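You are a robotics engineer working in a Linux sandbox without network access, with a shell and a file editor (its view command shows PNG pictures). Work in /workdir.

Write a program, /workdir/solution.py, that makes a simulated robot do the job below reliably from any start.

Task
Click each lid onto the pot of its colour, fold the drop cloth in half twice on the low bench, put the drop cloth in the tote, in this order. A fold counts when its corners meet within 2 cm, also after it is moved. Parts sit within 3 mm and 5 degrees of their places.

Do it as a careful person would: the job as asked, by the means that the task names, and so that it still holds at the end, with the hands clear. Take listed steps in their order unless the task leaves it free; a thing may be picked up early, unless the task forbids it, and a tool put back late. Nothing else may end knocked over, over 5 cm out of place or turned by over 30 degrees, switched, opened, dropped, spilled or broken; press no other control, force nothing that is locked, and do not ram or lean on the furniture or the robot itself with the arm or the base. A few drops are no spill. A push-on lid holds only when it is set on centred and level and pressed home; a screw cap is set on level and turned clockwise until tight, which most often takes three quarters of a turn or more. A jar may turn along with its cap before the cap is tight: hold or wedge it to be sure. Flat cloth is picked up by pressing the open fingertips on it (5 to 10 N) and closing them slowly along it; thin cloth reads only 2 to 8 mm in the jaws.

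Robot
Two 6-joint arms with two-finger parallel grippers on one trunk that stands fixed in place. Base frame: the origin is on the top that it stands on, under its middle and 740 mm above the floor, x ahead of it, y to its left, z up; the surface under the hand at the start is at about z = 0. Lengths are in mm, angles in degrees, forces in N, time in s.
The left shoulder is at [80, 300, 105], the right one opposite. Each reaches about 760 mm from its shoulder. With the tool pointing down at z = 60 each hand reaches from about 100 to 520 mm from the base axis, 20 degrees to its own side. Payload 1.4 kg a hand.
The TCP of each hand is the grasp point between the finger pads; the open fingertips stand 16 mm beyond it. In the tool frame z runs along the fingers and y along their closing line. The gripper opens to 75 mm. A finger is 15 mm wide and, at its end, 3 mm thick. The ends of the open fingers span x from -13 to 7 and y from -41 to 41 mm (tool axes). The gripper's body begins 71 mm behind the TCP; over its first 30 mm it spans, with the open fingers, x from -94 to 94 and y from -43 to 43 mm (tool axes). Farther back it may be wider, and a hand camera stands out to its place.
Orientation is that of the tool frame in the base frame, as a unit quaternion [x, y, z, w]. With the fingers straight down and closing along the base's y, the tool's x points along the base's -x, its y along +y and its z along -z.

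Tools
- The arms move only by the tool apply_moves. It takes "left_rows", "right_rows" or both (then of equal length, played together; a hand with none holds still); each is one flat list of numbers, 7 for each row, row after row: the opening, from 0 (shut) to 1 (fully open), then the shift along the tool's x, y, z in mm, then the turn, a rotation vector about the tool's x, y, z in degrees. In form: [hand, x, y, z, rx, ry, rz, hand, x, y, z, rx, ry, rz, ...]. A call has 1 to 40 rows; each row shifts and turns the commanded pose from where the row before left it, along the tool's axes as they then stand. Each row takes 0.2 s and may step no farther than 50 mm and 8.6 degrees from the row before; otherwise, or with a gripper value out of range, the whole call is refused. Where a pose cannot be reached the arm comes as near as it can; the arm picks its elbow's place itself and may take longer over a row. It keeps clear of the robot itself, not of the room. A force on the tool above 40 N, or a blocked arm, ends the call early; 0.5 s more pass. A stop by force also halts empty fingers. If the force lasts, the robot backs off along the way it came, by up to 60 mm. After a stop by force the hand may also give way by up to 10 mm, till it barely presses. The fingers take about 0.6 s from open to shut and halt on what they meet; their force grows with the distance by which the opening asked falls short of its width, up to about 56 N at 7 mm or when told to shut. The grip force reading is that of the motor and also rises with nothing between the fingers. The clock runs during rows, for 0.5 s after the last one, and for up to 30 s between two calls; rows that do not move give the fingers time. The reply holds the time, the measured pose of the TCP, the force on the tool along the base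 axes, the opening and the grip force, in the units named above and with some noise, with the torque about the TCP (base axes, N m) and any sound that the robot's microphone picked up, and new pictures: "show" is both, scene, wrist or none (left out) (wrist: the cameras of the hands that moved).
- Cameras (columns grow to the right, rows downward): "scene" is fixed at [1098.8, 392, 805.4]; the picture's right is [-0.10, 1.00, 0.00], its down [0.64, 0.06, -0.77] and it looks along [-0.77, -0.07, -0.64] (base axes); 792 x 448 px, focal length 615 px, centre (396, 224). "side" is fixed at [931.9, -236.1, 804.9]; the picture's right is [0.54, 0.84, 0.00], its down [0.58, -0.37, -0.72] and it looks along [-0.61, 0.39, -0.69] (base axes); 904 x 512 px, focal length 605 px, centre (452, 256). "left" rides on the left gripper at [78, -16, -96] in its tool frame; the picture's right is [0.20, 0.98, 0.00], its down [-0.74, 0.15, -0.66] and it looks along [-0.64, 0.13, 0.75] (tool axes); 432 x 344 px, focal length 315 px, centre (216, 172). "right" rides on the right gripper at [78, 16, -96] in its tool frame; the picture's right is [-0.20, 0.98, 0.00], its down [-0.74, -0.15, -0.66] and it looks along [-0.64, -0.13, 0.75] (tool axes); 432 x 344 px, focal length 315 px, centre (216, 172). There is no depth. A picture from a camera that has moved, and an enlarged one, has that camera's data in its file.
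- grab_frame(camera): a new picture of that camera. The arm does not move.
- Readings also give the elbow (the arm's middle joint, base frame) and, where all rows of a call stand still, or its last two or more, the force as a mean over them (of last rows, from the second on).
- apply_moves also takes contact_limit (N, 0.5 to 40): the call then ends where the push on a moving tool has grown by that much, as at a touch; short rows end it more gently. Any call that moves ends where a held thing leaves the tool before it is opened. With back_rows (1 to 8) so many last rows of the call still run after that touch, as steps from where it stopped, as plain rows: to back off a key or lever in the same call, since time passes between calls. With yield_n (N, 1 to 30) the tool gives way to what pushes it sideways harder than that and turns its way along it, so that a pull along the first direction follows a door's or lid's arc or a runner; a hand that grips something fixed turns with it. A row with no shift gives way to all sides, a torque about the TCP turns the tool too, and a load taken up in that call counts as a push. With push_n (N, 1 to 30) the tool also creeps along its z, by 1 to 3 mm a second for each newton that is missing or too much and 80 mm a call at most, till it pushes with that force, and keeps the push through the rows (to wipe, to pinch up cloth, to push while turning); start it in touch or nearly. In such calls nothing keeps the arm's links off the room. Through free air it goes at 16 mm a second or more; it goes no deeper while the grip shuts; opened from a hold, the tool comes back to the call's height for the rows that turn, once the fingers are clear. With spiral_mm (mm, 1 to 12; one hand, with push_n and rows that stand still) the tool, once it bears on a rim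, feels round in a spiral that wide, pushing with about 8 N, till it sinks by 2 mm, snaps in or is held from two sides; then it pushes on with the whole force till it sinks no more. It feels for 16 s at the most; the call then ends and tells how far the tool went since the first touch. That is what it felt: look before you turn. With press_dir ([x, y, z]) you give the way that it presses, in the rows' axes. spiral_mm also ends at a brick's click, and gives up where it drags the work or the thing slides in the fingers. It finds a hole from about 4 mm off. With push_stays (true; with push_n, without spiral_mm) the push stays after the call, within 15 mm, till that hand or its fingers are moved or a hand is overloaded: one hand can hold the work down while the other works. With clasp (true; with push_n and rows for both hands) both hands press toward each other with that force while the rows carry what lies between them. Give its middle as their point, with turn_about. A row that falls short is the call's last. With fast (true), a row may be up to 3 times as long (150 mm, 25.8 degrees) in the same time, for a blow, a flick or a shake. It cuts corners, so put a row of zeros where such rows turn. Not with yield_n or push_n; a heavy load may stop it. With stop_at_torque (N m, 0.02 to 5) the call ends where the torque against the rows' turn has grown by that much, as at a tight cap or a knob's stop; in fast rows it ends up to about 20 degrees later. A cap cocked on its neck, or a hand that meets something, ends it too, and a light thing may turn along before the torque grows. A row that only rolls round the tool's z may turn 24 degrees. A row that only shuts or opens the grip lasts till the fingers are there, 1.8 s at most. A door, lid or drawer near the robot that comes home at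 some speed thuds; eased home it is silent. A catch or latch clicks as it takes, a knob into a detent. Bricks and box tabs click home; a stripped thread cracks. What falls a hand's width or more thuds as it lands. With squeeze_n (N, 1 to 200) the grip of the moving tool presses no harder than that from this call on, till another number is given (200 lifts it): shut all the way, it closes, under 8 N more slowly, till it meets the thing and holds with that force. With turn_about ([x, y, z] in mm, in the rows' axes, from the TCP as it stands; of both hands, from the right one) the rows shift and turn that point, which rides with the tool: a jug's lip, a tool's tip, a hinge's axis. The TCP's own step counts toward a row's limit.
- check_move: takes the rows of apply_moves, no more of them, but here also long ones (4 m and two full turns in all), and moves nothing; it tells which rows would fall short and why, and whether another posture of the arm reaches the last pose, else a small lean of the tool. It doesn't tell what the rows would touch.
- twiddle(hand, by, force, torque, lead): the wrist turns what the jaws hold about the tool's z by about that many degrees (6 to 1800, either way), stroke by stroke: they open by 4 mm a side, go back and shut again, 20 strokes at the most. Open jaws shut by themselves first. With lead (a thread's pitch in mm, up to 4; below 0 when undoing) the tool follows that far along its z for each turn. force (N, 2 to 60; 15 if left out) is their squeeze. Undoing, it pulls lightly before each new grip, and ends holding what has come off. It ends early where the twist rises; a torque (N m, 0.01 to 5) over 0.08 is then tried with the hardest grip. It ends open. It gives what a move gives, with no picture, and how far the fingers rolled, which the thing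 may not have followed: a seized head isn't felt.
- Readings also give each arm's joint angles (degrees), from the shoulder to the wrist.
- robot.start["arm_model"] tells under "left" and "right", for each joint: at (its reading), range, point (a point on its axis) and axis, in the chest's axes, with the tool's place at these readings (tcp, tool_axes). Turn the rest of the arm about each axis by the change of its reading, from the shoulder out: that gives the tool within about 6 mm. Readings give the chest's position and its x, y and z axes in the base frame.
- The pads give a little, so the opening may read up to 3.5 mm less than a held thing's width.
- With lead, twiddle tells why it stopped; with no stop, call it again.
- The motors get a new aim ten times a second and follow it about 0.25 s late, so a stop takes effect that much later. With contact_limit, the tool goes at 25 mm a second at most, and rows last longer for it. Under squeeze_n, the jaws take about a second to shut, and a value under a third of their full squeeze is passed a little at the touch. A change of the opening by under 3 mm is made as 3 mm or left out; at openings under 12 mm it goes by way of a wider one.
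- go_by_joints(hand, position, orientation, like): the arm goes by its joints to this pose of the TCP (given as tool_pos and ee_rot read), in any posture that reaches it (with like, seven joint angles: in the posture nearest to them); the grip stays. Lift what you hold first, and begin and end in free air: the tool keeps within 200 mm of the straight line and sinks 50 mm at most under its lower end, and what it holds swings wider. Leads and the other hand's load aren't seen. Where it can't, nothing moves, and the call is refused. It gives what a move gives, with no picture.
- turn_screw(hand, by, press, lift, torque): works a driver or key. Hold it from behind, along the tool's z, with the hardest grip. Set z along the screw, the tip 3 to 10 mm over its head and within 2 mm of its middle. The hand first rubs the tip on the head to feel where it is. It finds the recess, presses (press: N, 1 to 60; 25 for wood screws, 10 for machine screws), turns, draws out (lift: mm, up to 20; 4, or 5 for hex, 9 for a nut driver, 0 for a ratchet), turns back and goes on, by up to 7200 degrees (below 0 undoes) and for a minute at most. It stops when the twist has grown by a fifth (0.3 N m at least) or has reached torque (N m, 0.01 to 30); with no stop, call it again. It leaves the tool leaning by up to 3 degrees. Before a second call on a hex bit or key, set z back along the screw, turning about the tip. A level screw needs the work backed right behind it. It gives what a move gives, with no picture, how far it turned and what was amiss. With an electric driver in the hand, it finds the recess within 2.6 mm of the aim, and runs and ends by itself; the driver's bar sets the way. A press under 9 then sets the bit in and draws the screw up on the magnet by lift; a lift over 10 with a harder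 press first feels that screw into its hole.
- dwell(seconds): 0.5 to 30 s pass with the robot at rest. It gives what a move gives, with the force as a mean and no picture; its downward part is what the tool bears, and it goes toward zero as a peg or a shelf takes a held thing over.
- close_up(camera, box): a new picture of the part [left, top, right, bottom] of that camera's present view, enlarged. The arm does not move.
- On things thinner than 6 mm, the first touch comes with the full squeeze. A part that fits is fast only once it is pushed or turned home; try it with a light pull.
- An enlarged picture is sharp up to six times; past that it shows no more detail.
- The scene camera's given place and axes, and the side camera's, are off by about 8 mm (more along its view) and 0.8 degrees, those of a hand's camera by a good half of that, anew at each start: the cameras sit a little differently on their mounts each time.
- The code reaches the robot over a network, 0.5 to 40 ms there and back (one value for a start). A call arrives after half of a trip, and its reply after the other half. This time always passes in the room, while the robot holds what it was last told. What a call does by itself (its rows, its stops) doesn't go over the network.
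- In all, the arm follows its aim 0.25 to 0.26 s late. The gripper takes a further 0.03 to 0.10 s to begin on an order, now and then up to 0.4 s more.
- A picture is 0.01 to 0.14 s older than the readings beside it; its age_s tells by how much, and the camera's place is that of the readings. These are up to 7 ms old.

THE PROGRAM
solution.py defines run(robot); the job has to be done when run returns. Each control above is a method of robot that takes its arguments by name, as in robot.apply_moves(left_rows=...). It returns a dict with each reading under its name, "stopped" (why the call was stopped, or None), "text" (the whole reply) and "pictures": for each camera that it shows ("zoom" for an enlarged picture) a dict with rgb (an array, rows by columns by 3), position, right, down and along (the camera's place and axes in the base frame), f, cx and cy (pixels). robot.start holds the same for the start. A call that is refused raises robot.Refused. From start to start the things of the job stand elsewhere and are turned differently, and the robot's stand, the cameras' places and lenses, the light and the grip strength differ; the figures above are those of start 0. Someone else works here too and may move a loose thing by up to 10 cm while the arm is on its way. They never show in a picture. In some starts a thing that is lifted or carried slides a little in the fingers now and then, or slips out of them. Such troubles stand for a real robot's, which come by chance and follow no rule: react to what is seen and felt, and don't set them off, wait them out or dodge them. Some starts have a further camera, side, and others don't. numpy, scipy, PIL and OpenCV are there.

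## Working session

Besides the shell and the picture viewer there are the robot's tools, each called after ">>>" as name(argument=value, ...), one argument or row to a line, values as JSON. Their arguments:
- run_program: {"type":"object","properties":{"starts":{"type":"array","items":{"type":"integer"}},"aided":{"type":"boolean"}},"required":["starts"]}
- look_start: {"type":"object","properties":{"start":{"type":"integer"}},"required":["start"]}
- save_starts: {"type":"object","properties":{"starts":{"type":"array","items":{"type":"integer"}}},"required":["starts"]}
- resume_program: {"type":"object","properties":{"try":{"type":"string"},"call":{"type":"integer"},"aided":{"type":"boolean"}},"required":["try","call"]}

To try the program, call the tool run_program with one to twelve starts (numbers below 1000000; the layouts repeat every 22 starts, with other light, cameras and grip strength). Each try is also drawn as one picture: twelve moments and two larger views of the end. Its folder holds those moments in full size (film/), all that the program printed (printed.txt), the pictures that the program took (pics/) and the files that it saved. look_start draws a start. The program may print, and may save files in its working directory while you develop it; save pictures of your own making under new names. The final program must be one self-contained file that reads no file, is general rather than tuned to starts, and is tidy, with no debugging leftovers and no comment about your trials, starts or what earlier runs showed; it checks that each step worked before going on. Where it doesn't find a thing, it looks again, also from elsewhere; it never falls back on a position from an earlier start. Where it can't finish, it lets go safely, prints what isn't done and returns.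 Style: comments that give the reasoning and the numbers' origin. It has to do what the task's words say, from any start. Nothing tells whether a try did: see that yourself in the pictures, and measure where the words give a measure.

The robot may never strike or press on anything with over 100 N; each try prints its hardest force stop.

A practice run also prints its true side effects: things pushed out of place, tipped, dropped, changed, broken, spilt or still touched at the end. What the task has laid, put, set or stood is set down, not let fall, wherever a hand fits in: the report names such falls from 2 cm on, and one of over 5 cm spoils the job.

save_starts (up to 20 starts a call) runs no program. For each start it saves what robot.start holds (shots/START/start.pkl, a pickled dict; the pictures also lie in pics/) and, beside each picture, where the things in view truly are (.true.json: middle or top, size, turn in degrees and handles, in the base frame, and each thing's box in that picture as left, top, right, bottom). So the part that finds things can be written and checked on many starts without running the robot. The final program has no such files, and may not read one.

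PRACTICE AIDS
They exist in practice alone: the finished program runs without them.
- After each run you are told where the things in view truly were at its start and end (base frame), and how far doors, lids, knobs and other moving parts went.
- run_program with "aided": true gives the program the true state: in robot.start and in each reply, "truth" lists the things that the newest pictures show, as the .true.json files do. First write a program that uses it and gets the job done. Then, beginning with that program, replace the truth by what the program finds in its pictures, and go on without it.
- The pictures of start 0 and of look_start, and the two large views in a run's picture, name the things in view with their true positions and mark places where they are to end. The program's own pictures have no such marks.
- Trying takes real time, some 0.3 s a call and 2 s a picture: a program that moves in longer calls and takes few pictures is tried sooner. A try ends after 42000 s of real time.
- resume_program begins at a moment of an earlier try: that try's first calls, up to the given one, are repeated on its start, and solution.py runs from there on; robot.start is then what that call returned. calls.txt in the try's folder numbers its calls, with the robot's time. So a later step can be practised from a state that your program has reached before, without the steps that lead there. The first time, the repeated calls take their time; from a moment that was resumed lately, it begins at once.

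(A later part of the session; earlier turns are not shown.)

```bash
cd /workdir && cat src/g_chart.py
```

```text
# ----------------------------------------------------------------------------
# Seeing the cloth on the bench
# ----------------------------------------------------------------------------

HEM = 9.0  # a dark stitch line runs this far inside each edge


class Corner:
    """A corner of the cloth's outline; inward is the heading of its bisector."""

    def __init__(self, place, inward):
        self.place, self.inward = at_height(place, 1.0), inward
        self.angle = 90 * DEG
        self.straight = 0.0  # the share of the worse edge that lies on a line
        self.hems = np.zeros(2)  # how dark the stitch lines are, right and left

    def edge(self, side):
        """The way along the right (-1) or left (1) edge, and the way out over it."""
        way = self.inward + side * self.angle / 2
        return along(way), along(way + side * np.pi / 2)

    @property
    def square(self):
        return abs(self.angle - 90 * DEG) < 14 * DEG and self.straight > 0.6

    @property
    def flat(self):
        """Only a true corner that lies about flat shows the stitch line along both edges."""
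        return self.hems.min() > 0.012 and 55 < self.angle / DEG < 115 and self.straight > 0.45

    @property
    def likely(self):
        """Worth a closer look; from afar the stitches are faint."""
        return self.flat or self.square and self.hems.min() > 0

    def __repr__(self):
        return 'Corner(%s in %.0f angle %.0f straight %.2f hems %s)' % (self.place[:2], self.inward / DEG, self.angle / DEG, self.straight, self.hems * 100)


class Chart:
    """A square of the bench as seen from above, drawn from one picture."""

    def __init__(self, shot, centre, half, room, step=1.0, z=1.0):
        self.shot, self.step = shot, step
        count = len(np.arange(-half, half + 1, step))
        self.places = square_round(centre, half, step, z).reshape(count, count, 3)
        # Things up to the pots' and the tote's height may stand in the line of sight.
        way = shot.place - self.places
        self.seen = shot.sees(self.places)
        for up in (0, 30, 62):
            self.seen &= room(self.places + way * up / way[..., 2:]) > 4
        blur = max(0.6, 0.5 * step / shot.mm_per_pixel(centre))
        rgb = cv2.GaussianBlur(shot.rgb.astype(np.float32), (0, 0), blur)
        red, self.light, blue = (np.log(shot.sample(rgb[..., c], self.places) + 6) for c in range(3))
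        # Cloth that faces up is about 0.25 paler than the wood. The weight of red is the one
        # at which the warm sun and its shadows cancel.
        self.pale = blue - 0.75 * red
        self.pale -= self.level_of_wood()
        self.cloth = np.clip((self.pale - 0.05) / 0.12, 0, 1) * self.seen

    def level_of_wood(self):
        """A plane through the commonest low values; sheen and lens shade tilt it."""
        if self.seen.sum() < 200:
            return 0.0
        offsets = (self.places - self.places.mean((0, 1)))[..., :2] / 100
        terms = np.dstack([offsets, np.ones(self.seen.shape)])
        level = np.percentile(self.pale[self.seen], 30)
        for _ in range(5):
            wood = self.seen & (np.abs(self.pale - level) < 0.08)
            a = terms[wood]
            level = terms @ np.linalg.solve(a.T @ a + np.diag([0.03, 0.03, 1e-6]) * (len(a) + 1),
                                            a.T @ self.pale[wood])
        return level

    def at(self, image, points):
        index = (np.asarray(points) - self.places[0, 0]) / self.step
        return map_coordinates(image, [index[..., 0], index[..., 1]], float, order=1)

    def corners(self, near, reach, inward, spread):
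        """The corners within reach of a place that face about this way, the best first."""
        rim = cv2.morphologyEx((self.cloth > 0.5).astype(np.uint8), cv2.MORPH_GRADIENT,
                               np.ones((5, 5), np.uint8)) > 0
        rim &= self.seen & (norm((self.places - near)[..., :2]) < reach)
        every = max(1, round(2 / self.step))
        places = self.places[::every, ::every][rim[::every, ::every]]
        headings = inward + np.arange(-spread, spread + DEG, 8 * DEG)
        fits = np.zeros((len(headings), len(places)))
        for fit, way in zip(fits, headings):
            sides = []
            for side in (-1, 1):
                ahead, out = Corner(near, way).edge(side)
                inner = np.arange(7, 40, 4)[:, None] * ahead - 3.5 * out
                outer = np.arange(-9, 40, 4)[:, None] * ahead + 4 * out
                inside, outside = (self.at(self.cloth, places[:, None] + strip).mean(1)
                                   for strip in (inner, outer))
                unseen = 1 - self.at(self.seen, places[:, None] + outer).mean(1)
                sides.append(inside - outside - 0.6 * unseen)
            fit[:] = np.minimum(*sides)
        found = []
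        while fits.size and fits.max() > 0.45 and len(found) < 4:
            way, k = np.unravel_index(fits.argmax(), fits.shape)
            found.append(self.refine(Corner(places[k], headings[way])))
            fits[:, norm(places - places[k]) < 22] = 0
        return sorted(found, key=lambda c: (c.flat, c.square), reverse=True)

    def refine(self, corner):
        """Lays the corner's two edges on the steepest steps from cloth to wood."""
        lengths = np.arange(5, 46, 1.5)
        for reach in (6, 3):
            steps = np.arange(-reach - 2, reach + 2.1, 0.5)
            lines, shares = [], []
            for side in (-1, 1):
                ahead, out = corner.edge(side)
                points = corner.place + lengths[:, None, None] * ahead + steps[:, None] * out
                pale = self.at(self.pale, points)
                drop = pale[:, :-6] - pale[:, 6:]
                found = steps[3:-3][drop.argmax(1)]
                seen = self.at(self.seen, points).min(1) > 0.9
                sharp = seen & (drop.max(1) > 0.06)
                weights, line = sharp.astype(float), np.zeros(2)
                terms = np.c_[np.ones(len(lengths)), lengths / 25]
                for _ in range(4):
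                    weighted = terms.T * weights
                    line = np.linalg.solve(weighted @ terms + 0.02 * np.eye(2), weighted @ found)
                    weights = sharp / (1 + (found - terms @ line) ** 2)
                shares.append((weights > 0.35).sum() / max(seen.sum(), 14))
                lines.append((corner.place + line[0] * out, unit(ahead + line[1] / 25 * out)))
            (a, right), (b, left) = lines
            shift = np.linalg.solve(np.c_[right[:2], -left[:2]], (b - a)[:2])[0]
            corner.place, corner.inward = a + shift * right, heading(right + left)
            corner.angle, corner.straight = np.arccos(right @ left), min(shares)
        for k, side in enumerate((-1, 1)):
            corner.hems[k] = self.stitches(corner, side, HEM + np.arange(-2, 2.1, 0.5)).max()
        return corner

    def stitches(self, corner, side, insets):
        """How much darker than their two sides lines at these insets from an edge are."""
        ahead, out = corner.edge(side)
        points = (corner.place + np.arange(12, 46, 1.5)[:, None, None] * ahead
                  - insets[:, None] * out)
        apart = max(2.0, 2.2 * self.shot.mm_per_pixel(corner.place)) * out
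        middle, *sides = (self.at(self.light, points + k * apart) for k in (0, -1, 1))
        seen = self.at(self.seen, points).min(1) > 0.9
        if seen.sum() < 6:
            return 0 * insets
        return np.median((np.minimum(*sides) - middle)[seen], axis=0)

    def top_corner(self, corner, reach=45):
        """Where layers lie on each other at this corner: the place of the top one's corner, or
        None. Its stitch lines make the innermost dark angle."""
        apart = max(2.0, 2.2 * self.shot.mm_per_pixel(corner.place))
        apexes = square_round(corner.place + HEM * np.sqrt(2) * along(corner.inward), reach, 1.0, 1.0)
        headings = corner.inward + np.arange(-18, 19, 3) * DEG
        fits = []
        for way in headings:
            sides = []
            for side in (-1, 1):
                ahead, out = Corner(corner.place, way).edge(side)
                middle, *flanks = (self.at(self.light, self.places + k * apart * out) for k in (0, -1, 1))
                darkness = (np.minimum(*flanks) - middle) * self.seen
                line = apexes[:, None] + np.arange(2, 34, 2.0)[:, None] * ahead
                sides.append(np.percentile(self.at(darkness, line), 30, axis=1))
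            fits.append(np.minimum(*sides))
        fits = np.array(fits)
        way, k = np.nonzero(fits > max(0.012, 0.4 * fits.max()))
        if not len(k):
            return None
        inner = apexes[k] @ along(corner.inward)
        best = np.where(inner > inner.max() - 4, fits[way, k], 0).argmax()
        note('top', fits.max() * 100, fits[way[best], k[best]] * 100, (headings[way[best]] - corner.inward) / DEG)
        return apexes[k[best]] - HEM * np.sqrt(2) * along(headings[way[best]])

    def disc(self, radius):
        return cv2.getStructuringElement(cv2.MORPH_ELLIPSE, (2 * round(radius / self.step) + 1,) * 2)

    def silhouette(self):
        """Where crumpled cloth hides the wood, and where that can be told. Its shaded sides
        are not pale, but sharp edges enclose them. The wood's grain runs along y."""
        smooth = cv2.GaussianBlur(self.pale, (0, 0), 1.5 / self.step)
        slope_x, slope_y = np.gradient(smooth, self.step)
        slope = np.hypot(0.5 * slope_x, slope_y)
        sure = cv2.erode(self.seen.astype(np.uint8), self.disc(5)) > 0
        grain = np.median(slope[sure]) if sure.any() else 0
        mask = sure & ((slope > max(0.012, 5 * grain)) | (smooth > 0.13))
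        mask = cv2.morphologyEx(mask.astype(np.uint8), cv2.MORPH_CLOSE, self.disc(6))
        mask = cv2.erode(binary_fill_holes(mask).astype(np.uint8), self.disc(2))
        return cv2.morphologyEx(mask, cv2.MORPH_OPEN, self.disc(4)), sure


def cloth_places(charts):
    """The largest patch that most of these charts show as cloth. What stands high above the
    bench falls on other places in each view, and is voted out."""
    masks, sure = np.array([chart.silhouette() for chart in charts]).swapaxes(0, 1)
    cloth = (masks & sure).sum(0) > 0.6 * sure.sum(0)
    labels = cv2.connectedComponents(cv2.dilate(cloth.astype(np.uint8), charts[0].disc(8)))[1]
    largest = np.bincount(labels[cloth], minlength=1).argmax()
    return charts[0].places[cloth & (labels == largest)]
```

```bash
cd /workdir && sed -n 1,330p src/h_spread.py
```

```text
# ----------------------------------------------------------------------------
# Spreading the crumpled cloth: getting the two corners of a short edge in hand
# ----------------------------------------------------------------------------

LONG, SHORT = 480.0, 330.0  # the cloth's sides
DIAGONAL = np.hypot(LONG, SHORT)
# Cloth lies down flat where the hands go ahead as far as they sink: (ahead, up) from the place
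# where they would just let a flap touch the bench.
FLAP_WAY = ((-55, 45), (145, -150))
ANY_WAY = {"spread": 45, "both_ways": True}  # how a hand may face where that doesn't matter


class Hold:
    """How a hand has pinched a corner, relative to the corner's bisector."""

    def __init__(self, arm, corner):
        self.neat = corner.flat
        self.inset = (arm.tip - corner.place) @ turn(2, corner.inward) * [1, 1, 0]
        self.yaw = wrap(yaw_of(arm.pose[1]) - corner.inward)
        self.roll = 0.0  # of the hand while it is aloft
        self.setbacks = 0


class Frames:
    """Places on the bench with a way ahead; across runs from the far arm's side to the near
    arm's. Indexing picks some of them."""

    def __init__(self, origin, yaw, side):
        self.origin, self.yaw, self.side = origin, yaw, side

    def __getitem__(self, index):
        return Frames(self.origin[index], self.yaw[index], self.side)

    def __call__(self, ahead, across=0.0, up=0.0):
        return (self.origin + ahead * along(self.yaw)
                + across * self.side * along(self.yaw + np.pi / 2) + up * UP)


def cheapest(frames, *stages):
    """The frame with the least sum of three costs. Each stage thins out the field for the
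    next, dearer one."""
    total = np.zeros(len(frames.yaw))
    for stage, most in zip(stages, (None, 1000, 1)):
        total = total + stage(frames)
        best = np.argsort(total)[:np.isfinite(total).sum()][:most]
        if not len(best):
            raise Trouble("the arms find no room for the cloth")
        frames, total = frames[best], total[best]
    note('frame', frames.origin[0], frames.yaw[0] / DEG, 'cost', total[0])
    return frames[0]


def outermost(places, way):
    """The tip of a patch of cloth in this direction, taken as a corner."""
    tip = places[(places @ way).argmax()]
    near = places[norm(places - tip) < 35]
    return Corner(tip, heading(unit(near.mean(0) - tip) - 0.4 * way))


class Spreader(Hands):
    # The cloth is worked on between board and tote. The arm next to that place is called the
    # near one; the far one only just gets there.
    @cached_property
    def middle(self):
        if not self.tote:
            raise Trouble("the tote is not in sight")
        return at_height((self.board + self.tote.place) / 2, 0)

    @cached_property
    def near(self):
        return min(self.arms, key=lambda arm: norm(arm.base - self.middle))

    @property
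    def far(self):
        return self.other(self.near)

    def frames(self, yaws):
        x, y, yaw = grid(np.arange(130, 620, 20.0), self.middle[1] + np.arange(-400, 401, 20),
                         yaws * DEG)
        return Frames(np.c_[x, y, 0 * x], yaw, self.near.side)

    def chart(self, shot, centre, half=150, step=1.25):
        keep(self, shot)
        return Chart(shot, at_height(centre, 0), half, self.room, step)

    def drapes(self, height):
        return [Layer(height)] + [Drape(arm.tip) for arm in self.arms if arm.hold]

    # -- taking hold and letting go -------------------------------------------

    def approach(self, arm, corner, inset, **options):
        """Brings the open fingers over a corner. Gives their attitude and the close view."""
        opening = 2 * inset + 17
        place = corner.place + inset * along(corner.inward)
        tool = self.plan_touch(arm, place, corner.inward, opening=opening, **options)
        self.set_jaws({arm: opening}, 2)
        self.among(self.drapes(35), lambda: self.travel(arm, arm.for_tip(place + 42 * UP, tool)))
        return tool, self.chart(self.hand_shot(arm), corner.place, 80, 0.75)

    def pinch(self, arm, corner, tool, inset):
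        """Scoops a corner up: the fingertips stand on the bench to both sides of it."""
        note('pinch', arm.name, corner, 'yaw', yaw_of(tool) / DEG, 'lean', np.arccos(-tool[2, 2]) / DEG)
        self.squeeze_on(arm, corner.place + inset * along(corner.inward), tool)
        arm.hold = Hold(arm, corner)
        if arm.opening < 0.6:  # empty jaws read 0, a single layer about 1.5 mm
            self.let_go([arm])
        return arm.hold is not None

    def take_end(self, arm, end, **options):
        """Pinches an end of the cloth, whatever its shape; after a miss, farther in."""
        for inset in (20, 45):
            tool, chart = self.approach(arm, end, 20, **options)
            seen = self.find_end(chart, end.place, end.inward, 30)
            if seen and (seen.flat or not end.flat):
                end = seen
            if inset > 20:
                end = Corner(end.place + (inset - 20) * along(end.inward), end.inward)
            if self.pinch(arm, end, tool, 20):
                return
        raise Trouble("the fingers missed the cloth")

    def try_corner(self, arm, corner, inset, layered, **options):
        """Pinches a corner if it looks right from close by too. Gives it, or None."""
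        try:
            tool, chart = self.approach(arm, corner, inset, **options)
        except Trouble as trouble:
            note('no approach', corner, trouble)
            return None
        corners = chart.corners(corner.place, 30, corner.inward, 32 * DEG)
        note('close', corners)
        for close in corners[:1]:
            if close.flat or close.square and (corner.flat or layered):
                close.hems = np.maximum(close.hems, corner.hems)
                if self.pinch(arm, close, tool, inset):
                    return close
        return None

    def take_corner(self, arm, places, wanted=None, insist=False, inset=20, layered=False, **options):
        """Looks at these places in turn, and pinches the first flat corner that is wanted, or
        else, unless it insists, another. Where layers cover each other's stitches, a square
        outline has to do."""
        def candidates():
            others = []
            for place in places:
                self.set_jaws({arm: JAW})
                shot = self.look_at(arm, place, heading(place - arm.base), self.drapes(70), 300)
                corners = self.chart(shot, place, 180).corners(place, 160, 0, np.pi) if shot else []
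                note('corners', arm.name, place, corners)
                for corner in corners:
                    if corner.likely or layered and corner.square:
                        if not wanted or wanted(corner):
                            yield corner
                        elif not insist:
                            others.append(corner)
            yield from sorted(others, key=lambda corner: not corner.flat)

        tried = []
        for corner in candidates():
            if all(norm(corner.place - place) > 25 for place in tried):
                tried.append(corner.place)
                taken = self.try_corner(arm, corner, inset, layered, **(options or ANY_WAY))
                if taken:
                    return taken
        return None

    def let_go(self, arms):
        self.set_jaws({arm: 45 for arm in arms})
        for arm in arms:
            arm.hold, arm.dropped = None, arm.tip
        self.carry({arm: [arm.tip + 15 * UP, at_height(arm.tip, max(arm.tip[2] + 20, 110))]
                    for arm in arms}, speed=120)

    def put_down(self, arm):
        """Lowers what this hand holds onto free bench, and lets go."""
        other = self.other(arm)
        if not other.hold:
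            self.among(self.drapes(100), lambda: self.park(at_height(arm.tip, 0)[None], [other]))
        places = self.frames(np.zeros(1)).origin
        cost = (norm(places - at_height(arm.tip, 0)) / 40
                + shortfall(self.room(places), 60 + arm.tip[2] / 4, 20) / 8)
        for up in (50, min(arm.tip[2], 450)):
            cost += self.strain_aloft(arm, places + up * UP)
        if other.hold:
            cost += shortfall(norm((places - other.tip)[:, :2]), 280, 0) / 10
        for _ in range(3):
            place = places[cost.argmin()]
            cost += 20 * (norm(places - place) < 80)
            if arm.opening < 0.4 or arm.tip[2] < 70 and self.room(arm.tip) > 0:
                break
            with suppress(Trouble):
                self.carry({arm: [at_height(place, arm.tip[2]), place + 50 * UP]})
        with suppress(Trouble):
            self.let_go([arm])

    def regroup(self, keep_corner=True):
        """After a setback: one hand may keep a true corner for one more attempt."""
        for arm in (self.near, self.far):
            if arm.hold and arm.opening < 0.4:
                arm.hold = None
        for arm in (self.near, self.far):
            if arm.hold:
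                arm.hold.setbacks += 1
                if not (keep_corner and arm.hold.neat and arm.hold.setbacks < 3) or self.other(arm).hold:
                    self.put_down(arm)

    # -- the cloth as it lies ---------------------------------------------------

    def find_cloth(self):
        """The places on the bench that the cloth covers."""
        field = square_round(self.middle, 300, 60, 0)
        self.among([Layer(100)], lambda: self.park(field[self.room(field) > 0]))
        shots = self.fixed_shots(box_corners(self.middle + 30 * UP, [300, 400, 30]))
        places = cloth_places([self.chart(shot, self.middle, 440, 3) for shot in shots])
        centre = places.mean(0) if len(places) > 200 else self.middle
        radial = heading(centre - self.near.base)
        self.set_jaws({self.near: JAW})
        shots += [self.look_at(self.near, centre, radial + off * DEG, [Layer(100)], 460)
                  for off in (-60, 60)]
        return cloth_places([self.chart(shot, centre, 340, 2.5) for shot in shots if shot])

    def take_any_end(self):
        """The near hand takes a flat corner, or else a thin end that sticks out: that is
        likely a single layer close to a corner."""
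        arm, places = self.near, self.find_cloth()
        if len(places) < 400:
            raise Trouble("the cloth is not in sight")
        centre, options = places.mean(0), []
        for way in RING[::2]:
            end = outermost(places, way)
            place = end.place + 20 * along(end.inward)
            # Behind the heap an end may be only its top; the end last held has led nowhere.
            cost = ((norm(places - end.place) < 70).sum() / 40 - norm(end.place - centre) / 20
                    + 3 * way @ unit(centre - arm.base) + shortfall(self.room(place), 40, 15)
                    + shortfall(norm(end.place - arm.dropped), 130, 0) / 3
                    + self.strain_at_bench(arm, place, end.inward, opening=60, **ANY_WAY)[0][0] / 4)
            options.append((cost, end))
        ends = []
        for cost, end in sorted(options, key=lambda option: option[0]):
            if cost < np.inf and all(norm(end.place - other.place) > 110 for other in ends):
                ends.append(end)
        if self.take_corner(arm, [end.place for end in ends[:4]]):
            return
        for end in ends[:3]:
            with suppress(Trouble):
                return self.take_end(arm, self.look_for_end(arm, end, 40) or end, **ANY_WAY)
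        raise Trouble("no end of the cloth is to be had")

    def find_end(self, chart, near, inward, reach):
        """The cloth's end that points against this heading: a flat corner, or just its tip."""
        places = cloth_places([chart])
        places = places[norm(places - near) < reach + 35]
        if len(places) * chart.step ** 2 < 300:
            return None
        tip = outermost(places, -along(inward))
        flat = [c for c in chart.corners(tip.place, 100, inward, 96 * DEG) if c.flat]
        return min(flat, key=lambda corner: norm(corner.place - tip.place), default=tip)

    def look_for_end(self, arm, expected, reach):
        """Follows the cloth's end with the camera, till it is in the middle of the view."""
        self.set_jaws({arm: JAW})
        end, place = None, expected.place
        for _ in range(3):
            shot = self.look_at(arm, place, expected.inward, self.drapes(60), 300)
            end = shot and self.find_end(self.chart(shot, place, 190), place, expected.inward, reach)
            if not end or norm(end.place - place) < 50 or norm(end.place - expected.place) > 150:
                break
            place = end.place
        return end

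    # -- the tail: the lowest point of hanging cloth is at or near a corner -----

    def plan_tail(self, holder, taker, length):
        def lying(f):
            return sum(shortfall(self.room(f(ahead)), 80, least) for ahead, least
                       in ((-60, 10), (0, 45), (150, -20))) / 10

        def holding(f):
            return (self.strain_aloft(holder, f(-70, 0, length + 20))
                    + self.strain_aloft(holder, f(240, 0, length - 190))
                    + np.abs(wrap(f.yaw - heading(f(0) - taker.base))) / (15 * DEG)
                    + shortfall(-norm(f(0) - at_height(taker.base, 0)), -480, -580) / 10)

        def taking(f):
            return sum(self.strain_at_bench(taker, f(ahead), f.yaw)[0] for ahead in (-30, 60)) / 2

        return cheapest(self.frames(np.arange(-90, 91, 15)), lying, holding, taking)

    def take_tail(self, holder):
        """Hangs the cloth from one hand and drags its tail onto the bench for the other. Gives
        about how much cloth is between them."""
        taker = self.other(holder)
        holder.hold.roll = 0.0
        length = DIAGONAL - 40 if holder.hold.neat else 480 if holder.opening < 3.3 else 380
        for _ in range(3):
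            frame = self.plan_tail(holder, taker, length)
            self.among(self.drapes(100), lambda: self.park(frame(0)[None], [taker]))
            self.carry({holder: [holder.tip + 50 * UP, frame(-70, 0, min(length + 100, 570))]}, speed=220)
            self.shake(np.cross(UP, unit(at_height(holder.tip - holder.base, 0))))
            self.carry({holder: [frame(-70, 0, length + 20)]}, rest=5)
            self.carry({holder: [frame(90, 0, length - 75), frame(240, 0, length - 190)]}, speed=130)
            end = self.look_for_end(taker, Corner(frame(0), frame.yaw), 150)
            # A tail that has not touched the bench shows beyond the hand, or not at all.
            ahead = (end.place - frame(0)) @ along(frame.yaw) if end else 170
            length = np.clip(length - min(ahead, 170), 280, DIAGONAL)
            note('tail', frame(0), end, 'ahead', ahead, 'length', length)
            if ahead < 110:
                with suppress(Trouble):
                    self.take_end(taker, end, **ANY_WAY)
                    return length
        raise Trouble("the cloth's tail is not to be had")

    # -- two hands ------------------------------------------------------------

    def stretch(self, least):
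        """Takes the hands apart in the air till the cloth holds them back, and shakes it out.
        Gives their distance."""
        far, near = self.far, self.near
        # Between the arms, ahead enough for both to be at ease, and so high that the cloth
        # hangs clear of the pots.
        frame = Frames(np.array([380.0, near.side * (250 - least) / 3, 540]), 0.0, near.side)
        goals = {far: frame(0), near: frame(0, least)}
        self.carry({arm: [arm.tip + 45 * UP * (arm.tip[2] < 400), goal] for arm, goal in goals.items()},
                   {arm: tool_axes(heading(goal - arm.base) + arm.hold.roll) for arm, goal in goals.items()},
                   speed=200, rest=1)
        self.shake(along(0.0))
        span = norm(near.tip - far.tip)
        while span < DIAGONAL:
            self.carry({near: [near.tip + frame(0, 24) - frame(0)]}, speed=90, rest=1)
```

```bash
cd /workdir && sed -n 331,800p src/h_spread.py
```

```text
            gain, span = norm(near.tip - far.tip) - span, norm(near.tip - far.tip)
            if gain < 13:
                break
        self.carry({near: [near.tip + frame(0, -50) - frame(0)]})
        self.shake(along(0.0))
        return span

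    def shake(self, way):
        """Swings the cloth to and fro near its own pace of about once a second. That throws
        off a flap that hangs over the held edge."""
        beats, aims = np.array([1, 0, -1, 0] * 3 + [0] * 4), {}
        for arm in (arm for arm in self.arms if arm.hold):
            strokes = {0: np.zeros(6)}
            for beat in (1, -1):
                q = arm.q
                for reach in np.arange(1, 6) * 22:
                    farther = posture(arm, arm.tip + beat * reach * way, arm.pose[1], q)
                    if np.abs(farther - arm.q).max() > 28 * DEG or not self.is_free(arm, farther)[0]:
                        break
                    q = farther
                strokes[beat] = q - arm.q
            aims[arm] = [arm.aim + strokes[beat] for beat in beats]
            note('shake', arm.name, [int(norm(arm.forward(arm.q + strokes[b])[0] - arm.pose[0])) for b in (1, -1)])
        self.send(aims, fast=True)
        if any(arm.opening < 0.4 for arm in aims):
            raise Trouble("the cloth has slipped out")

    def plan_flap(self, taker, holds):
        """The origin is where the flap's corner comes to lie."""
        def lying(f):
            return sum(shortfall(self.room(f(*at)), wanted, least) for at, wanted, least in (
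                ((-40, 0), 70, 25), ((0, 0), 90, 45), ((100, -80), 40, -10), ((40, 200), 40, -50),
                ((130, 0.3 * holds[taker][0]), 45, 10))) / 8

        def holding(f):
            return sum(self.strain_aloft(arm, f(ahead, across, up + rise))
                       for arm, (across, up) in holds.items() for ahead, rise in FLAP_WAY
                       ) + shortfall(-norm(f(0) - at_height(taker.base, 0)), -460, -580) / 12

        def taking(f):
            return sum(self.strain_at_bench(taker, f(*at), f.yaw + f.side * 10 * DEG)[0]
                       for at in ((-30, 0), (40, 30), (40, -50))) / 3

        return cheapest(self.frames(np.arange(-40, 41, 10)), lying, holding, taking)

    def take_flap(self, taker, span):
        """Between the hands the cloth hangs in flaps, which lie down flat when dragged. One hand
        lets go and takes a flap's corner, best the one that a short edge joins to the other."""
        far, near, keeper = self.far, self.near, self.other(taker)
        # Under the diagonal that corner hangs 187 mm across and 272 mm down; under a long
        # edge it hangs nearly there too, if that edge is tilted.
        opposite = np.arcsin(min(1, (LONG - 25) / span)) if taker is near else 55 * DEG
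        tilt = np.clip(opposite - 55 * DEG, 0, 25 * DEG)
        swing = 90 * DEG - opposite + tilt
        holds = {far: SHORT * np.array([-np.sin(swing), np.cos(swing)])}
        holds[near] = holds[far] + max(span - 25, 230) * np.array([np.cos(tilt), np.sin(tilt)])
        frame = self.plan_flap(taker, holds)
        for (ahead, rise), speed in zip(FLAP_WAY, (200, 130)):
            self.carry({arm: [frame(ahead, across, up + rise)] for arm, (across, up) in holds.items()},
                       speed=speed, rest=3)
        see(self, 'flaps')
        rests = [frame(130, share * holds[taker][0]) for share in (0.9, 0.7, 0.5, 0.3)]
        rest = next((place for place in rests if self.room(place) > 50), rests[-1])
        self.carry({taker: [at_height(rest, taker.tip[2] - 20), rest + 50 * UP]})
        self.let_go([taker])
        places = [frame(10), frame(50, -70), frame(0, 100), frame(20, 210)]
        if not self.take_corner(taker, places, lambda c: norm(c.place - rest) > 110 and (
                taker is far or norm(c.place - far.tip) < SHORT + 25)):
            raise Trouble("no corner of the cloth lies flat")
        # The cloth now turns over, which would wind it round the keeper's fingertips.
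        keeper.hold.roll = keeper.hold.roll or 100 * DEG * keeper.side

    def untwist(self, span):
        """A twist at one hand shortens the held edge; then that hand is rolled the other way."""
        for arm in self.arms:
            for wanted in (1e9, span - 6):
                if arm.hold.roll and span < wanted:
                    roll, arm.hold.roll = arm.hold.roll, 0.0
                    self.carry({arm: [arm.tip]})
                    arm.hold.roll = -roll
                    span = self.stretch(250)
                    see(self, 'rolled %d' % span)
        return span

    def take_short_edge(self):
        """From the cloth as it lies or is held to its hanging by a short edge. Gives that
        edge's span. Each change of grip is to a corner, so the holds can only get better."""
        far, near = self.far, self.near
        if not (far.hold or near.hold):
            self.take_any_end()
            see(self, 'end')
        least = 250
        if not (far.hold and near.hold):
            least = np.clip(self.take_tail(near if near.hold else far) - 130, 230, 450)
            see(self, 'tail %d' % least)
        for _ in range(5):
            span = self.stretch(least)
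            see(self, 'span %d' % span)
            if far.hold.neat and near.hold.neat and span < SHORT + 35:
                return self.untwist(span)
            self.take_flap(near if far.hold.neat else far, span)
            least = np.clip(norm(near.tip - far.tip) - 50, 250, 420)
        raise Trouble("the cloth does not open out")
```

```bash
cd /workdir && cat src/i_fold.py; cat exp/_x.py; cat dev/devtools.py
```

```text
# ----------------------------------------------------------------------------
# Folding: the cloth hangs by one edge, its lower half is dragged onto the bench,
# and the hands come back over it to the lower edge.
# ----------------------------------------------------------------------------

HALF_LONG = LONG / 2 - 4  # the bend takes up a little
NARROW = {"least_lean": 28}  # hands on a narrow edge have to lean away from each other


class Folder(Spreader):
    # A frame's origin is the far hand's corner of the open edge; the fold lies ahead.

    def inward(self, arm, frame):
        """The bisector of the open edge's corner on this arm's side."""
        return frame.yaw + (1 if arm is self.far else -1) * frame.side * np.pi / 4

    def frame_of(self, ends):
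        """The frame whose open edge runs between these two places."""
        far, near, side = at_height(ends[self.far], 0), ends[self.near], self.near.side
        return Frames(far, heading(near - far) - side * np.pi / 2, side)

    def plan_fold(self, width, length, next_pinches, yaws=(0, 0), **options):
        """next_pinches: (arm, ahead, across, bisector, options) of what follows the fold."""
        ends = {self.far: 0, self.near: width}

        def lying(f):
            return sum(shortfall(self.room(f(ahead, across)), 50, 5)
                       for ahead in (-10, length / 4, length / 2 + 30) for across in (0, width)) / 8

        def holding(f):
            return sum(self.strain_aloft(arm, f(ahead, across, up)) for arm, across in ends.items()
                       for ahead, up in ((-30, length), (0.63 * length, 0.43 * length)))

        def taking(f):
            cost = sum(self.strain_at_bench(arm, f(ahead, across), self.inward(arm, f) + yaw, 15, **options)[0]
                       for (arm, across), yaw in zip(ends.items(), yaws) for ahead in (0, 50)) / 2
            for arm, ahead, across, inward, how in next_pinches:
                cost += sum(self.strain_at_bench(arm, f(ahead + slide, across),
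                                                 f.yaw + f.side * inward * DEG, **how)[0]
                            for slide in (0, 50)) / 3
            return cost

        return cheapest(self.frames(np.arange(-50, 51, 10)), lying, holding, taking)

    def carry_edge(self, frame, width, span, stops, **options):
        """Takes the held edge through these places (ahead, up)."""
        ways = {arm: [frame(ahead, (width + side * span) / 2, up) for ahead, up in stops]
                for arm, side in ((self.far, -1), (self.near, 1))}
        self.carry(ways, **options)

    def lay_lower_half(self, frame, width, span, hang, wishes=None):
        """Gives the frame in which the fixed cameras then see the lower edge, which slides."""
        self.carry_edge(frame, width, span, [(-30, hang + 25)], wishes=wishes, speed=180, rest=6)
        self.carry_edge(frame, width, span, [(0.3 * hang, 0.77 * hang), (0.64 * hang, 0.44 * hang)],
                        speed=130)
        ends = {self.far: frame(0, 0), self.near: frame(0, width)}
        offs = {arm: [] for arm in ends}
        for shot in self.fixed_shots(np.vstack([square_round(frame(30, across), 120, 240, 0)
                                                for across in (0, width)])):
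            for arm, end in ends.items():
                place = end + 30 * along(frame.yaw)
                corners = self.chart(shot, place, 150).corners(place, 100, self.inward(arm, frame), 24 * DEG)
                note('edge', arm.name, end, corners)
                offs[arm] += [c.place - end for c in corners if c.flat or c.square][:1]
        known = offs[self.far] + offs[self.near] or [np.zeros(3)]
        return self.frame_of({arm: end + np.mean(offs[arm] or known, 0) for arm, end in ends.items()})

    def take_edge(self, corners, **options):
        """Each hand takes the corner (place, bisector) that is meant for it. Gives them as seen."""
        taken = {}
        for arm, (place, inward) in corners.items():
            taken[arm] = self.take_corner(
                arm, [place, place + 50 * along(inward)],
                lambda c: norm(c.place - place) < 110 and abs(wrap(c.inward - inward)) < 40 * DEG,
                insist=True, spread=30, **options)
        if not all(taken.values()):
            raise Trouble("the cloth's edge does not lie flat")
        return taken

    def take_lower_edge(self, frame, span):
        """Lays the cloth down, and takes it anew by the corners that hung free. Only then is it
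        sure that both hands hold it from the same face."""
        laid = self.lay_lower_half(frame, SHORT, span, LONG - 11)
        see(self, 'laid')
        self.carry_edge(frame, SHORT, span - 15, [(280, 130), (255, 55)])
        self.let_go(self.arms)
        self.take_edge({arm: (laid(0, across), self.inward(arm, laid))
                        for arm, across in ((self.far, 0), (self.near, SHORT))}, inset=17)

    def find_lower_corners(self, frame, width, span, layered):
        """The hands creep back over the lower edge till their cameras have its corners."""
        found = {}
        for ahead in (45, 22, 0, -22):
            self.carry_edge(frame, width, span, [(ahead, 45)], speed=80)
            for arm, across in ((self.far, 0), (self.near, width)):
                chart = self.chart(self.hand_shot(arm), frame(ahead - 10, across), 90, 0.75)
                corners = chart.corners(frame(0, across), 65, self.inward(arm, frame), 24 * DEG)
                note('lower', arm.name, frame(0, across), corners)
                corners = [c for c in corners if c.flat or c.square and layered]
                if corners:
                    found[arm] = min(corners, key=lambda c: c.place @ along(c.inward))
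            if len(found) == 2 and ahead < 30:
                return found
        return None

    def fold(self, frame, width, length, layered=False):
        """Folds the held edge onto the lower one. Gives the corners where they meet."""
        options = NARROW if layered else {}
        span = width - sum(arm.hold.inset[0] for arm in self.arms) * np.sqrt(0.5)
        hang = length - 11
        wishes = {arm: self.plan_touch(arm, frame(25, across), self.inward(arm, frame) + arm.hold.yaw,
                                       alone=True, spread=15, **options)
                  for arm, across in ((self.far, 10), (self.near, width - 10))}
        self.carry({arm: [arm.tip + 60 * UP] for arm in self.arms})
        for attempt in range(3):
            if attempt or not layered:
                self.carry_edge(frame, width, span - 25, [(90, hang + 60)], wishes=wishes, speed=180)
                self.shake(along(frame.yaw))
            laid = self.lay_lower_half(frame, width, span, hang, wishes)
            see(self, 'half')
            self.carry_edge(laid, width, span, [(0.5 * hang, 0.47 * hang), (0.32 * hang, 0.37 * hang),
                                                (0.18 * hang, 0.23 * hang)], speed=130)
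            lower = self.find_lower_corners(laid, width, span, layered)
            if lower:
                break
        else:
            raise Trouble("the cloth's lower edge does not lie flat")
        tips = {arm: c.place + turn(2, c.inward) @ arm.hold.inset + 4 * UP for arm, c in lower.items()}
        self.carry({arm: [tip + 16 * UP, tip + 5 * UP] for arm, tip in tips.items()}, speed=50, rest=1)
        for arm, tip in tips.items():
            self.settle(arm, tip, 2, 3)
            note('placed', arm.name, arm.tip - tip, 'yaw off', wrap(yaw_of(arm.pose[1]) - lower[arm].inward - arm.hold.yaw) / DEG)
        see(self, 'placed')
        self.let_go(self.arms)
        see(self, 'folded')
        for arm, corner in lower.items():
            note('gap', arm.name, self.gap_at(arm, corner))
        return lower

    def gap_at(self, arm, corner):
        """How far from this lower corner the top one lies; None if it does not show."""
        self.set_jaws({arm: JAW})
        for _ in range(2):
            shot = self.look_at(arm, corner.place + 15 * along(corner.inward), corner.inward, self.drapes(50), 220)
            if shot:
                top = self.chart(shot, corner.place, 100, 0.75).top_corner(corner)
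                note('top at', top, 'lower', corner.place)
                return None if top is None else norm(top - corner.place)
            self.among(self.drapes(50), lambda: self.park(corner.place[None], [self.other(arm)]))
        return None

    def fold_twice(self):
        far, near = self.far, self.near
        span = self.take_short_edge()
        save(self, 'short')
        frame = self.plan_fold(SHORT, LONG, [(near, 0, 0, 45, NARROW), (far, HALF_LONG, 0, 135, NARROW)])
        self.take_lower_edge(frame, span - 5)
        see(self, 'edge')
        save(self, 'edge')
        lower = self.fold(frame, SHORT, LONG)
        save(self, 'once')
        return self.fold_again(lower)

    def fold_again(self, lower):
        far, near = self.far, self.near
        frame = self.frame_of({arm: corner.place for arm, corner in lower.items()})
        self.among(self.drapes(50), lambda: self.park(frame(0)[None], [near]))
        taken = self.take_edge({far: (frame(HALF_LONG), frame.yaw + frame.side * 135 * DEG),
                                near: (frame(0), frame.yaw + frame.side * 45 * DEG)},
                               layered=True, **NARROW)
        for arm in self.arms:
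            arm.hold.neat = False  # two layers are of no use for a fresh start
        width = norm(taken[far].place - taken[near].place)
        see(self, 'side %d' % width)
        frame = self.plan_fold(width, SHORT, [(self.stower, 0, width, -45, ANY_WAY)],
                               (far.hold.yaw, near.hold.yaw), **NARROW)
        lower = self.fold(frame, width, SHORT, layered=True)
        save(self, 'twice')
        return lower[near]

    # -- into the tote --------------------------------------------------------

    @property
    def stower(self):
        return min(self.arms, key=lambda arm: norm(arm.base - self.tote.place))

    def plan_stow(self, arm):
        """The frame of the folded cloth in the tote and the hand's attitude at its corners."""
        best = np.inf, None, None
        for flip, skew, ahead, across in itertools.product((-90, 90), (0, -6, 6), (0, -12, 12), (0, -12, 12)):
            frame = Frames(self.tote.place * [1, 1, 0], heading(self.tote.axes[:, 0]) + (flip + skew) * DEG, self.near.side)
            frame.origin = frame(ahead - SHORT / 4, across - HALF_LONG / 2, Tote.FLOOR)
            inward = self.inward(self.near, frame)
            tip = frame(0, HALF_LONG, 8) + turn(2, inward) @ arm.hold.inset
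            off, lean, swing = grid(np.arange(-30, 31, 10), np.arange(-20, 41, 10), np.arange(-30, 31, 10))
            tools = tool_axes(inward + arm.hold.yaw + off * DEG, lean * DEG, swing * DEG)
            q = arm.for_tip(tip, tools)
            cost = (np.abs(off) / 5 + np.abs(lean - 8) / 8 + np.abs(swing) / 5 + np.hypot(ahead, across) / 5 + abs(skew) / 2
                    + shortfall(arm.room_in_joints(q) / DEG, 16, 9)
                    + shortfall(self.clearance(arm, q, 40, touch=30, ignore=[self.tote]), 20, 4) / 3)
            centres, radii = arm.bulk(np.nan_to_num(q), 40)
            cost += shortfall((self.tote.distance(centres + 12 * UP * (radii < 6)[:, None]) - radii).min(-1), 14, 5)
            if cost.min() < best[0]:
                best = cost.min(), frame, tools[cost.argmin()]
        if best[1] is None:
            raise Trouble("the tote stands out of reach")
        note('stow', best[0], best[1].origin, best[1].yaw / DEG)
        return best[1:]

    def stow(self, corner):
        """One hand pinches the four corners together, so that they cannot part, and drags the
        cloth into the tote from one end to the other."""
        arm = self.stower
        self.among(self.drapes(50), lambda: self.park(corner.place[None], [self.other(arm)]))
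        if not self.take_corner(arm, [corner.place], lambda c: norm(c.place - corner.place) < 40,
                                insist=True, inset=22, layered=True):
            raise Trouble("the folded cloth's corners are not to be had")
        arm.hold.neat = False
        frame, tool = self.plan_stow(arm)
        tip = frame(0, HALF_LONG, 8) + turn(2, self.inward(self.near, frame)) @ arm.hold.inset
        tail = frame(SHORT / 2, 0)
        hang, way = norm(tail - tip), unit(at_height(tip - tail, 0))
        high = hang + Tote.HEIGHT + 30
        self.carry({arm: [arm.tip + 0.3 * hang * along(corner.inward) + 0.5 * hang * UP,
                          at_height(arm.tip + 0.5 * hang * along(corner.inward), high)]})
        see(self, 'lifted')
        self.carry({arm: [at_height(tail + 20 * way, high)]}, {arm: tool}, speed=180, rest=6)
        see(self, 'over')
        self.carry({arm: [tail + 20 * way + hang * UP, tail + hang * (0.45 * way + 0.62 * UP),
                          tail + hang * (0.85 * way + 0.25 * UP), tip + 6 * UP]}, speed=100, rest=1)
        self.settle(arm, tip, 3, 2)
        see(self, 'in')
        self.let_go([arm])
        see(self, 'stowed')
def V(*a): return np.array(a,float)
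def truth_corners(m): return np.array([t for t in m.robot.truth if t['name']=='drop cloth'][0]['own_corners'])
def see(m,text):
    if not m.robot.truth: return note('##',text,'t=%.0f'%m.reply['clock'])
    t=[]
    for s in m.fixed_shots():
        keep(m,s,text);t=[t for t in m.robot.truth if t['name']=='drop cloth'] or t
    if not t: note('##',text,'not in view');return
    c=np.array(t[0]['own_corners'])
    note('##',text,'t=%.0f'%m.reply['clock'],c.astype(int).tolist(),'sides',norm(c-np.roll(c,-1,0)).astype(int),[(a.name[0],int(norm(c-a.tip).argmin()),int(norm(c-a.tip).min()),a.opening,'N' if a.hold.neat else 'r') for a in m.arms if a.hold])
def main(robot):
    m=Folder(robot);m.survey();save(m)
    for k in range(6):
        try:
            m.stow(m.fold_twice());break
        except Trouble as t:
            note('TROUBLE',t);see(m,'trouble')
            if m.reply['clock']>750 or os.path.exists('once.pkl'): break
            m.regroup()
import pickle, time, traceback, sys, os
np.set_printoptions(precision=1, suppress=True, linewidth=170)
_take = Mover.take
def take(self, reply):
    _take(self, reply)
    extra = [l for l in reply['text'].split('\n') if not any(l.startswith(a) for a in ('clock', 'stops so far', 'left_', 'right_', 'chest', 'left joints', 'right joints', 'pics/', 'picture', 'Picture'))]
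    if (extra or reply['stopped']) and not os.environ.get('QUIET'): note('   !', reply['clock'], reply['stopped'], [e[:150] for e in extra])
Mover.take = take
def slim(r):
    return dict(r, pictures={c: dict(p, rgb=int(p['rgb'].sum(dtype=np.int64))) for c, p in r.get('pictures', {}).items()})
class Recorder:
    def __init__(s, robot):
        s._r = robot; s.start = robot.start; s.Refused = robot.Refused; s.n = 0
        s._f = open('replies.pkl', 'wb'); pickle.dump(('start', {}, slim(robot.start)), s._f); s.truth = robot.start.get('truth')
    def __getattr__(s, name):
        def call(**k):
            r = getattr(s._r, name)(**k); s.n += 1; CALLS[0] = s.n
            pickle.dump((name, k, slim(r)), s._f); s._f.flush()
            if r.get('truth'): s.truth = r['truth']
            return r
        return call
def run(robot):
    main(robot if type(robot).__name__ == 'Replay' else Recorder(robot))
LOG = []
def note(*a):
    line = ' '.join('%.2f' % x if isinstance(x, float) else str(x) for x in a)
    if os.environ.get('QUIET'): return
    if os.path.basename(os.getcwd()) == 'dev': print(line)
    else: open('notes.txt', 'a').write('%d: %s\n' % (CALLS[0], line))
CALLS = [0]
class _P(pickle.Pickler):
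    def persistent_id(s, o):
        if isinstance(o, type) and globals().get(o.__name__) is o and o.__module__ == _P.__module__: return o.__name__
        if isinstance(o, Recorder): return 'robot'
def save(m, name='state'):
    m.sightings = []
    for s in [*m.wide.values(), *m.mounts.values()]: s.__dict__.pop('scores', None); s.__dict__.pop('tints', None)
    _P(open(name + '.pkl', 'wb')).dump(m.__dict__); print('saved', name, 'after own call', CALLS[0])
def load(robot, run, kind, name='state'):
    import glob
    class U(pickle.Unpickler):
        def persistent_load(s, n): return robot if n == 'robot' else globals()[n]
    d = U(open(glob.glob('/workdir/runs/%s*/%s.pkl' % (run, name))[0], 'rb')).load()
    m = kind.__new__(kind); m.__dict__.update(d); return m
def cloth(m, text=''):
    t = [t for t in m.robot.truth if t['name'] == 'drop cloth']
    if not t: print(text, 'cloth not in view'); return None
    c = np.array(t[0]['own_corners']); print(text, 't=%.0f' % m.reply['clock'], c.astype(int).tolist(), 'sides', norm(c - np.roll(c, -1, 0)), 'open', t[0]['lies_open'], 'top', t[0]['top_z']); return c
def peek(m, text='', box=None):
    n = 'side' if 'side' in m.wide else 'scene'
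    m.robot.grab_frame(camera=n); return cloth(m, text)
def keep(m, shot, tag=''):
    if os.path.basename(os.getcwd()) == 'dev' or not m.robot.truth: return
    t = [t for t in m.robot.truth if t['name'] == 'drop cloth']
    d = dict(rgb=shot.rgb, place=shot.place, axes=shot.axes, f=shot.f, centre=shot.centre, hidden=np.packbits(shot.hidden > 0), hand=isinstance(shot, HandShot), tag=tag, call=CALLS[0],
             corners=np.array(t[0]['own_corners']) if t else None, middle=t[0]['centre'] if t else None)
    pickle.dump(d, open('kept.pkl', 'ab'))
```

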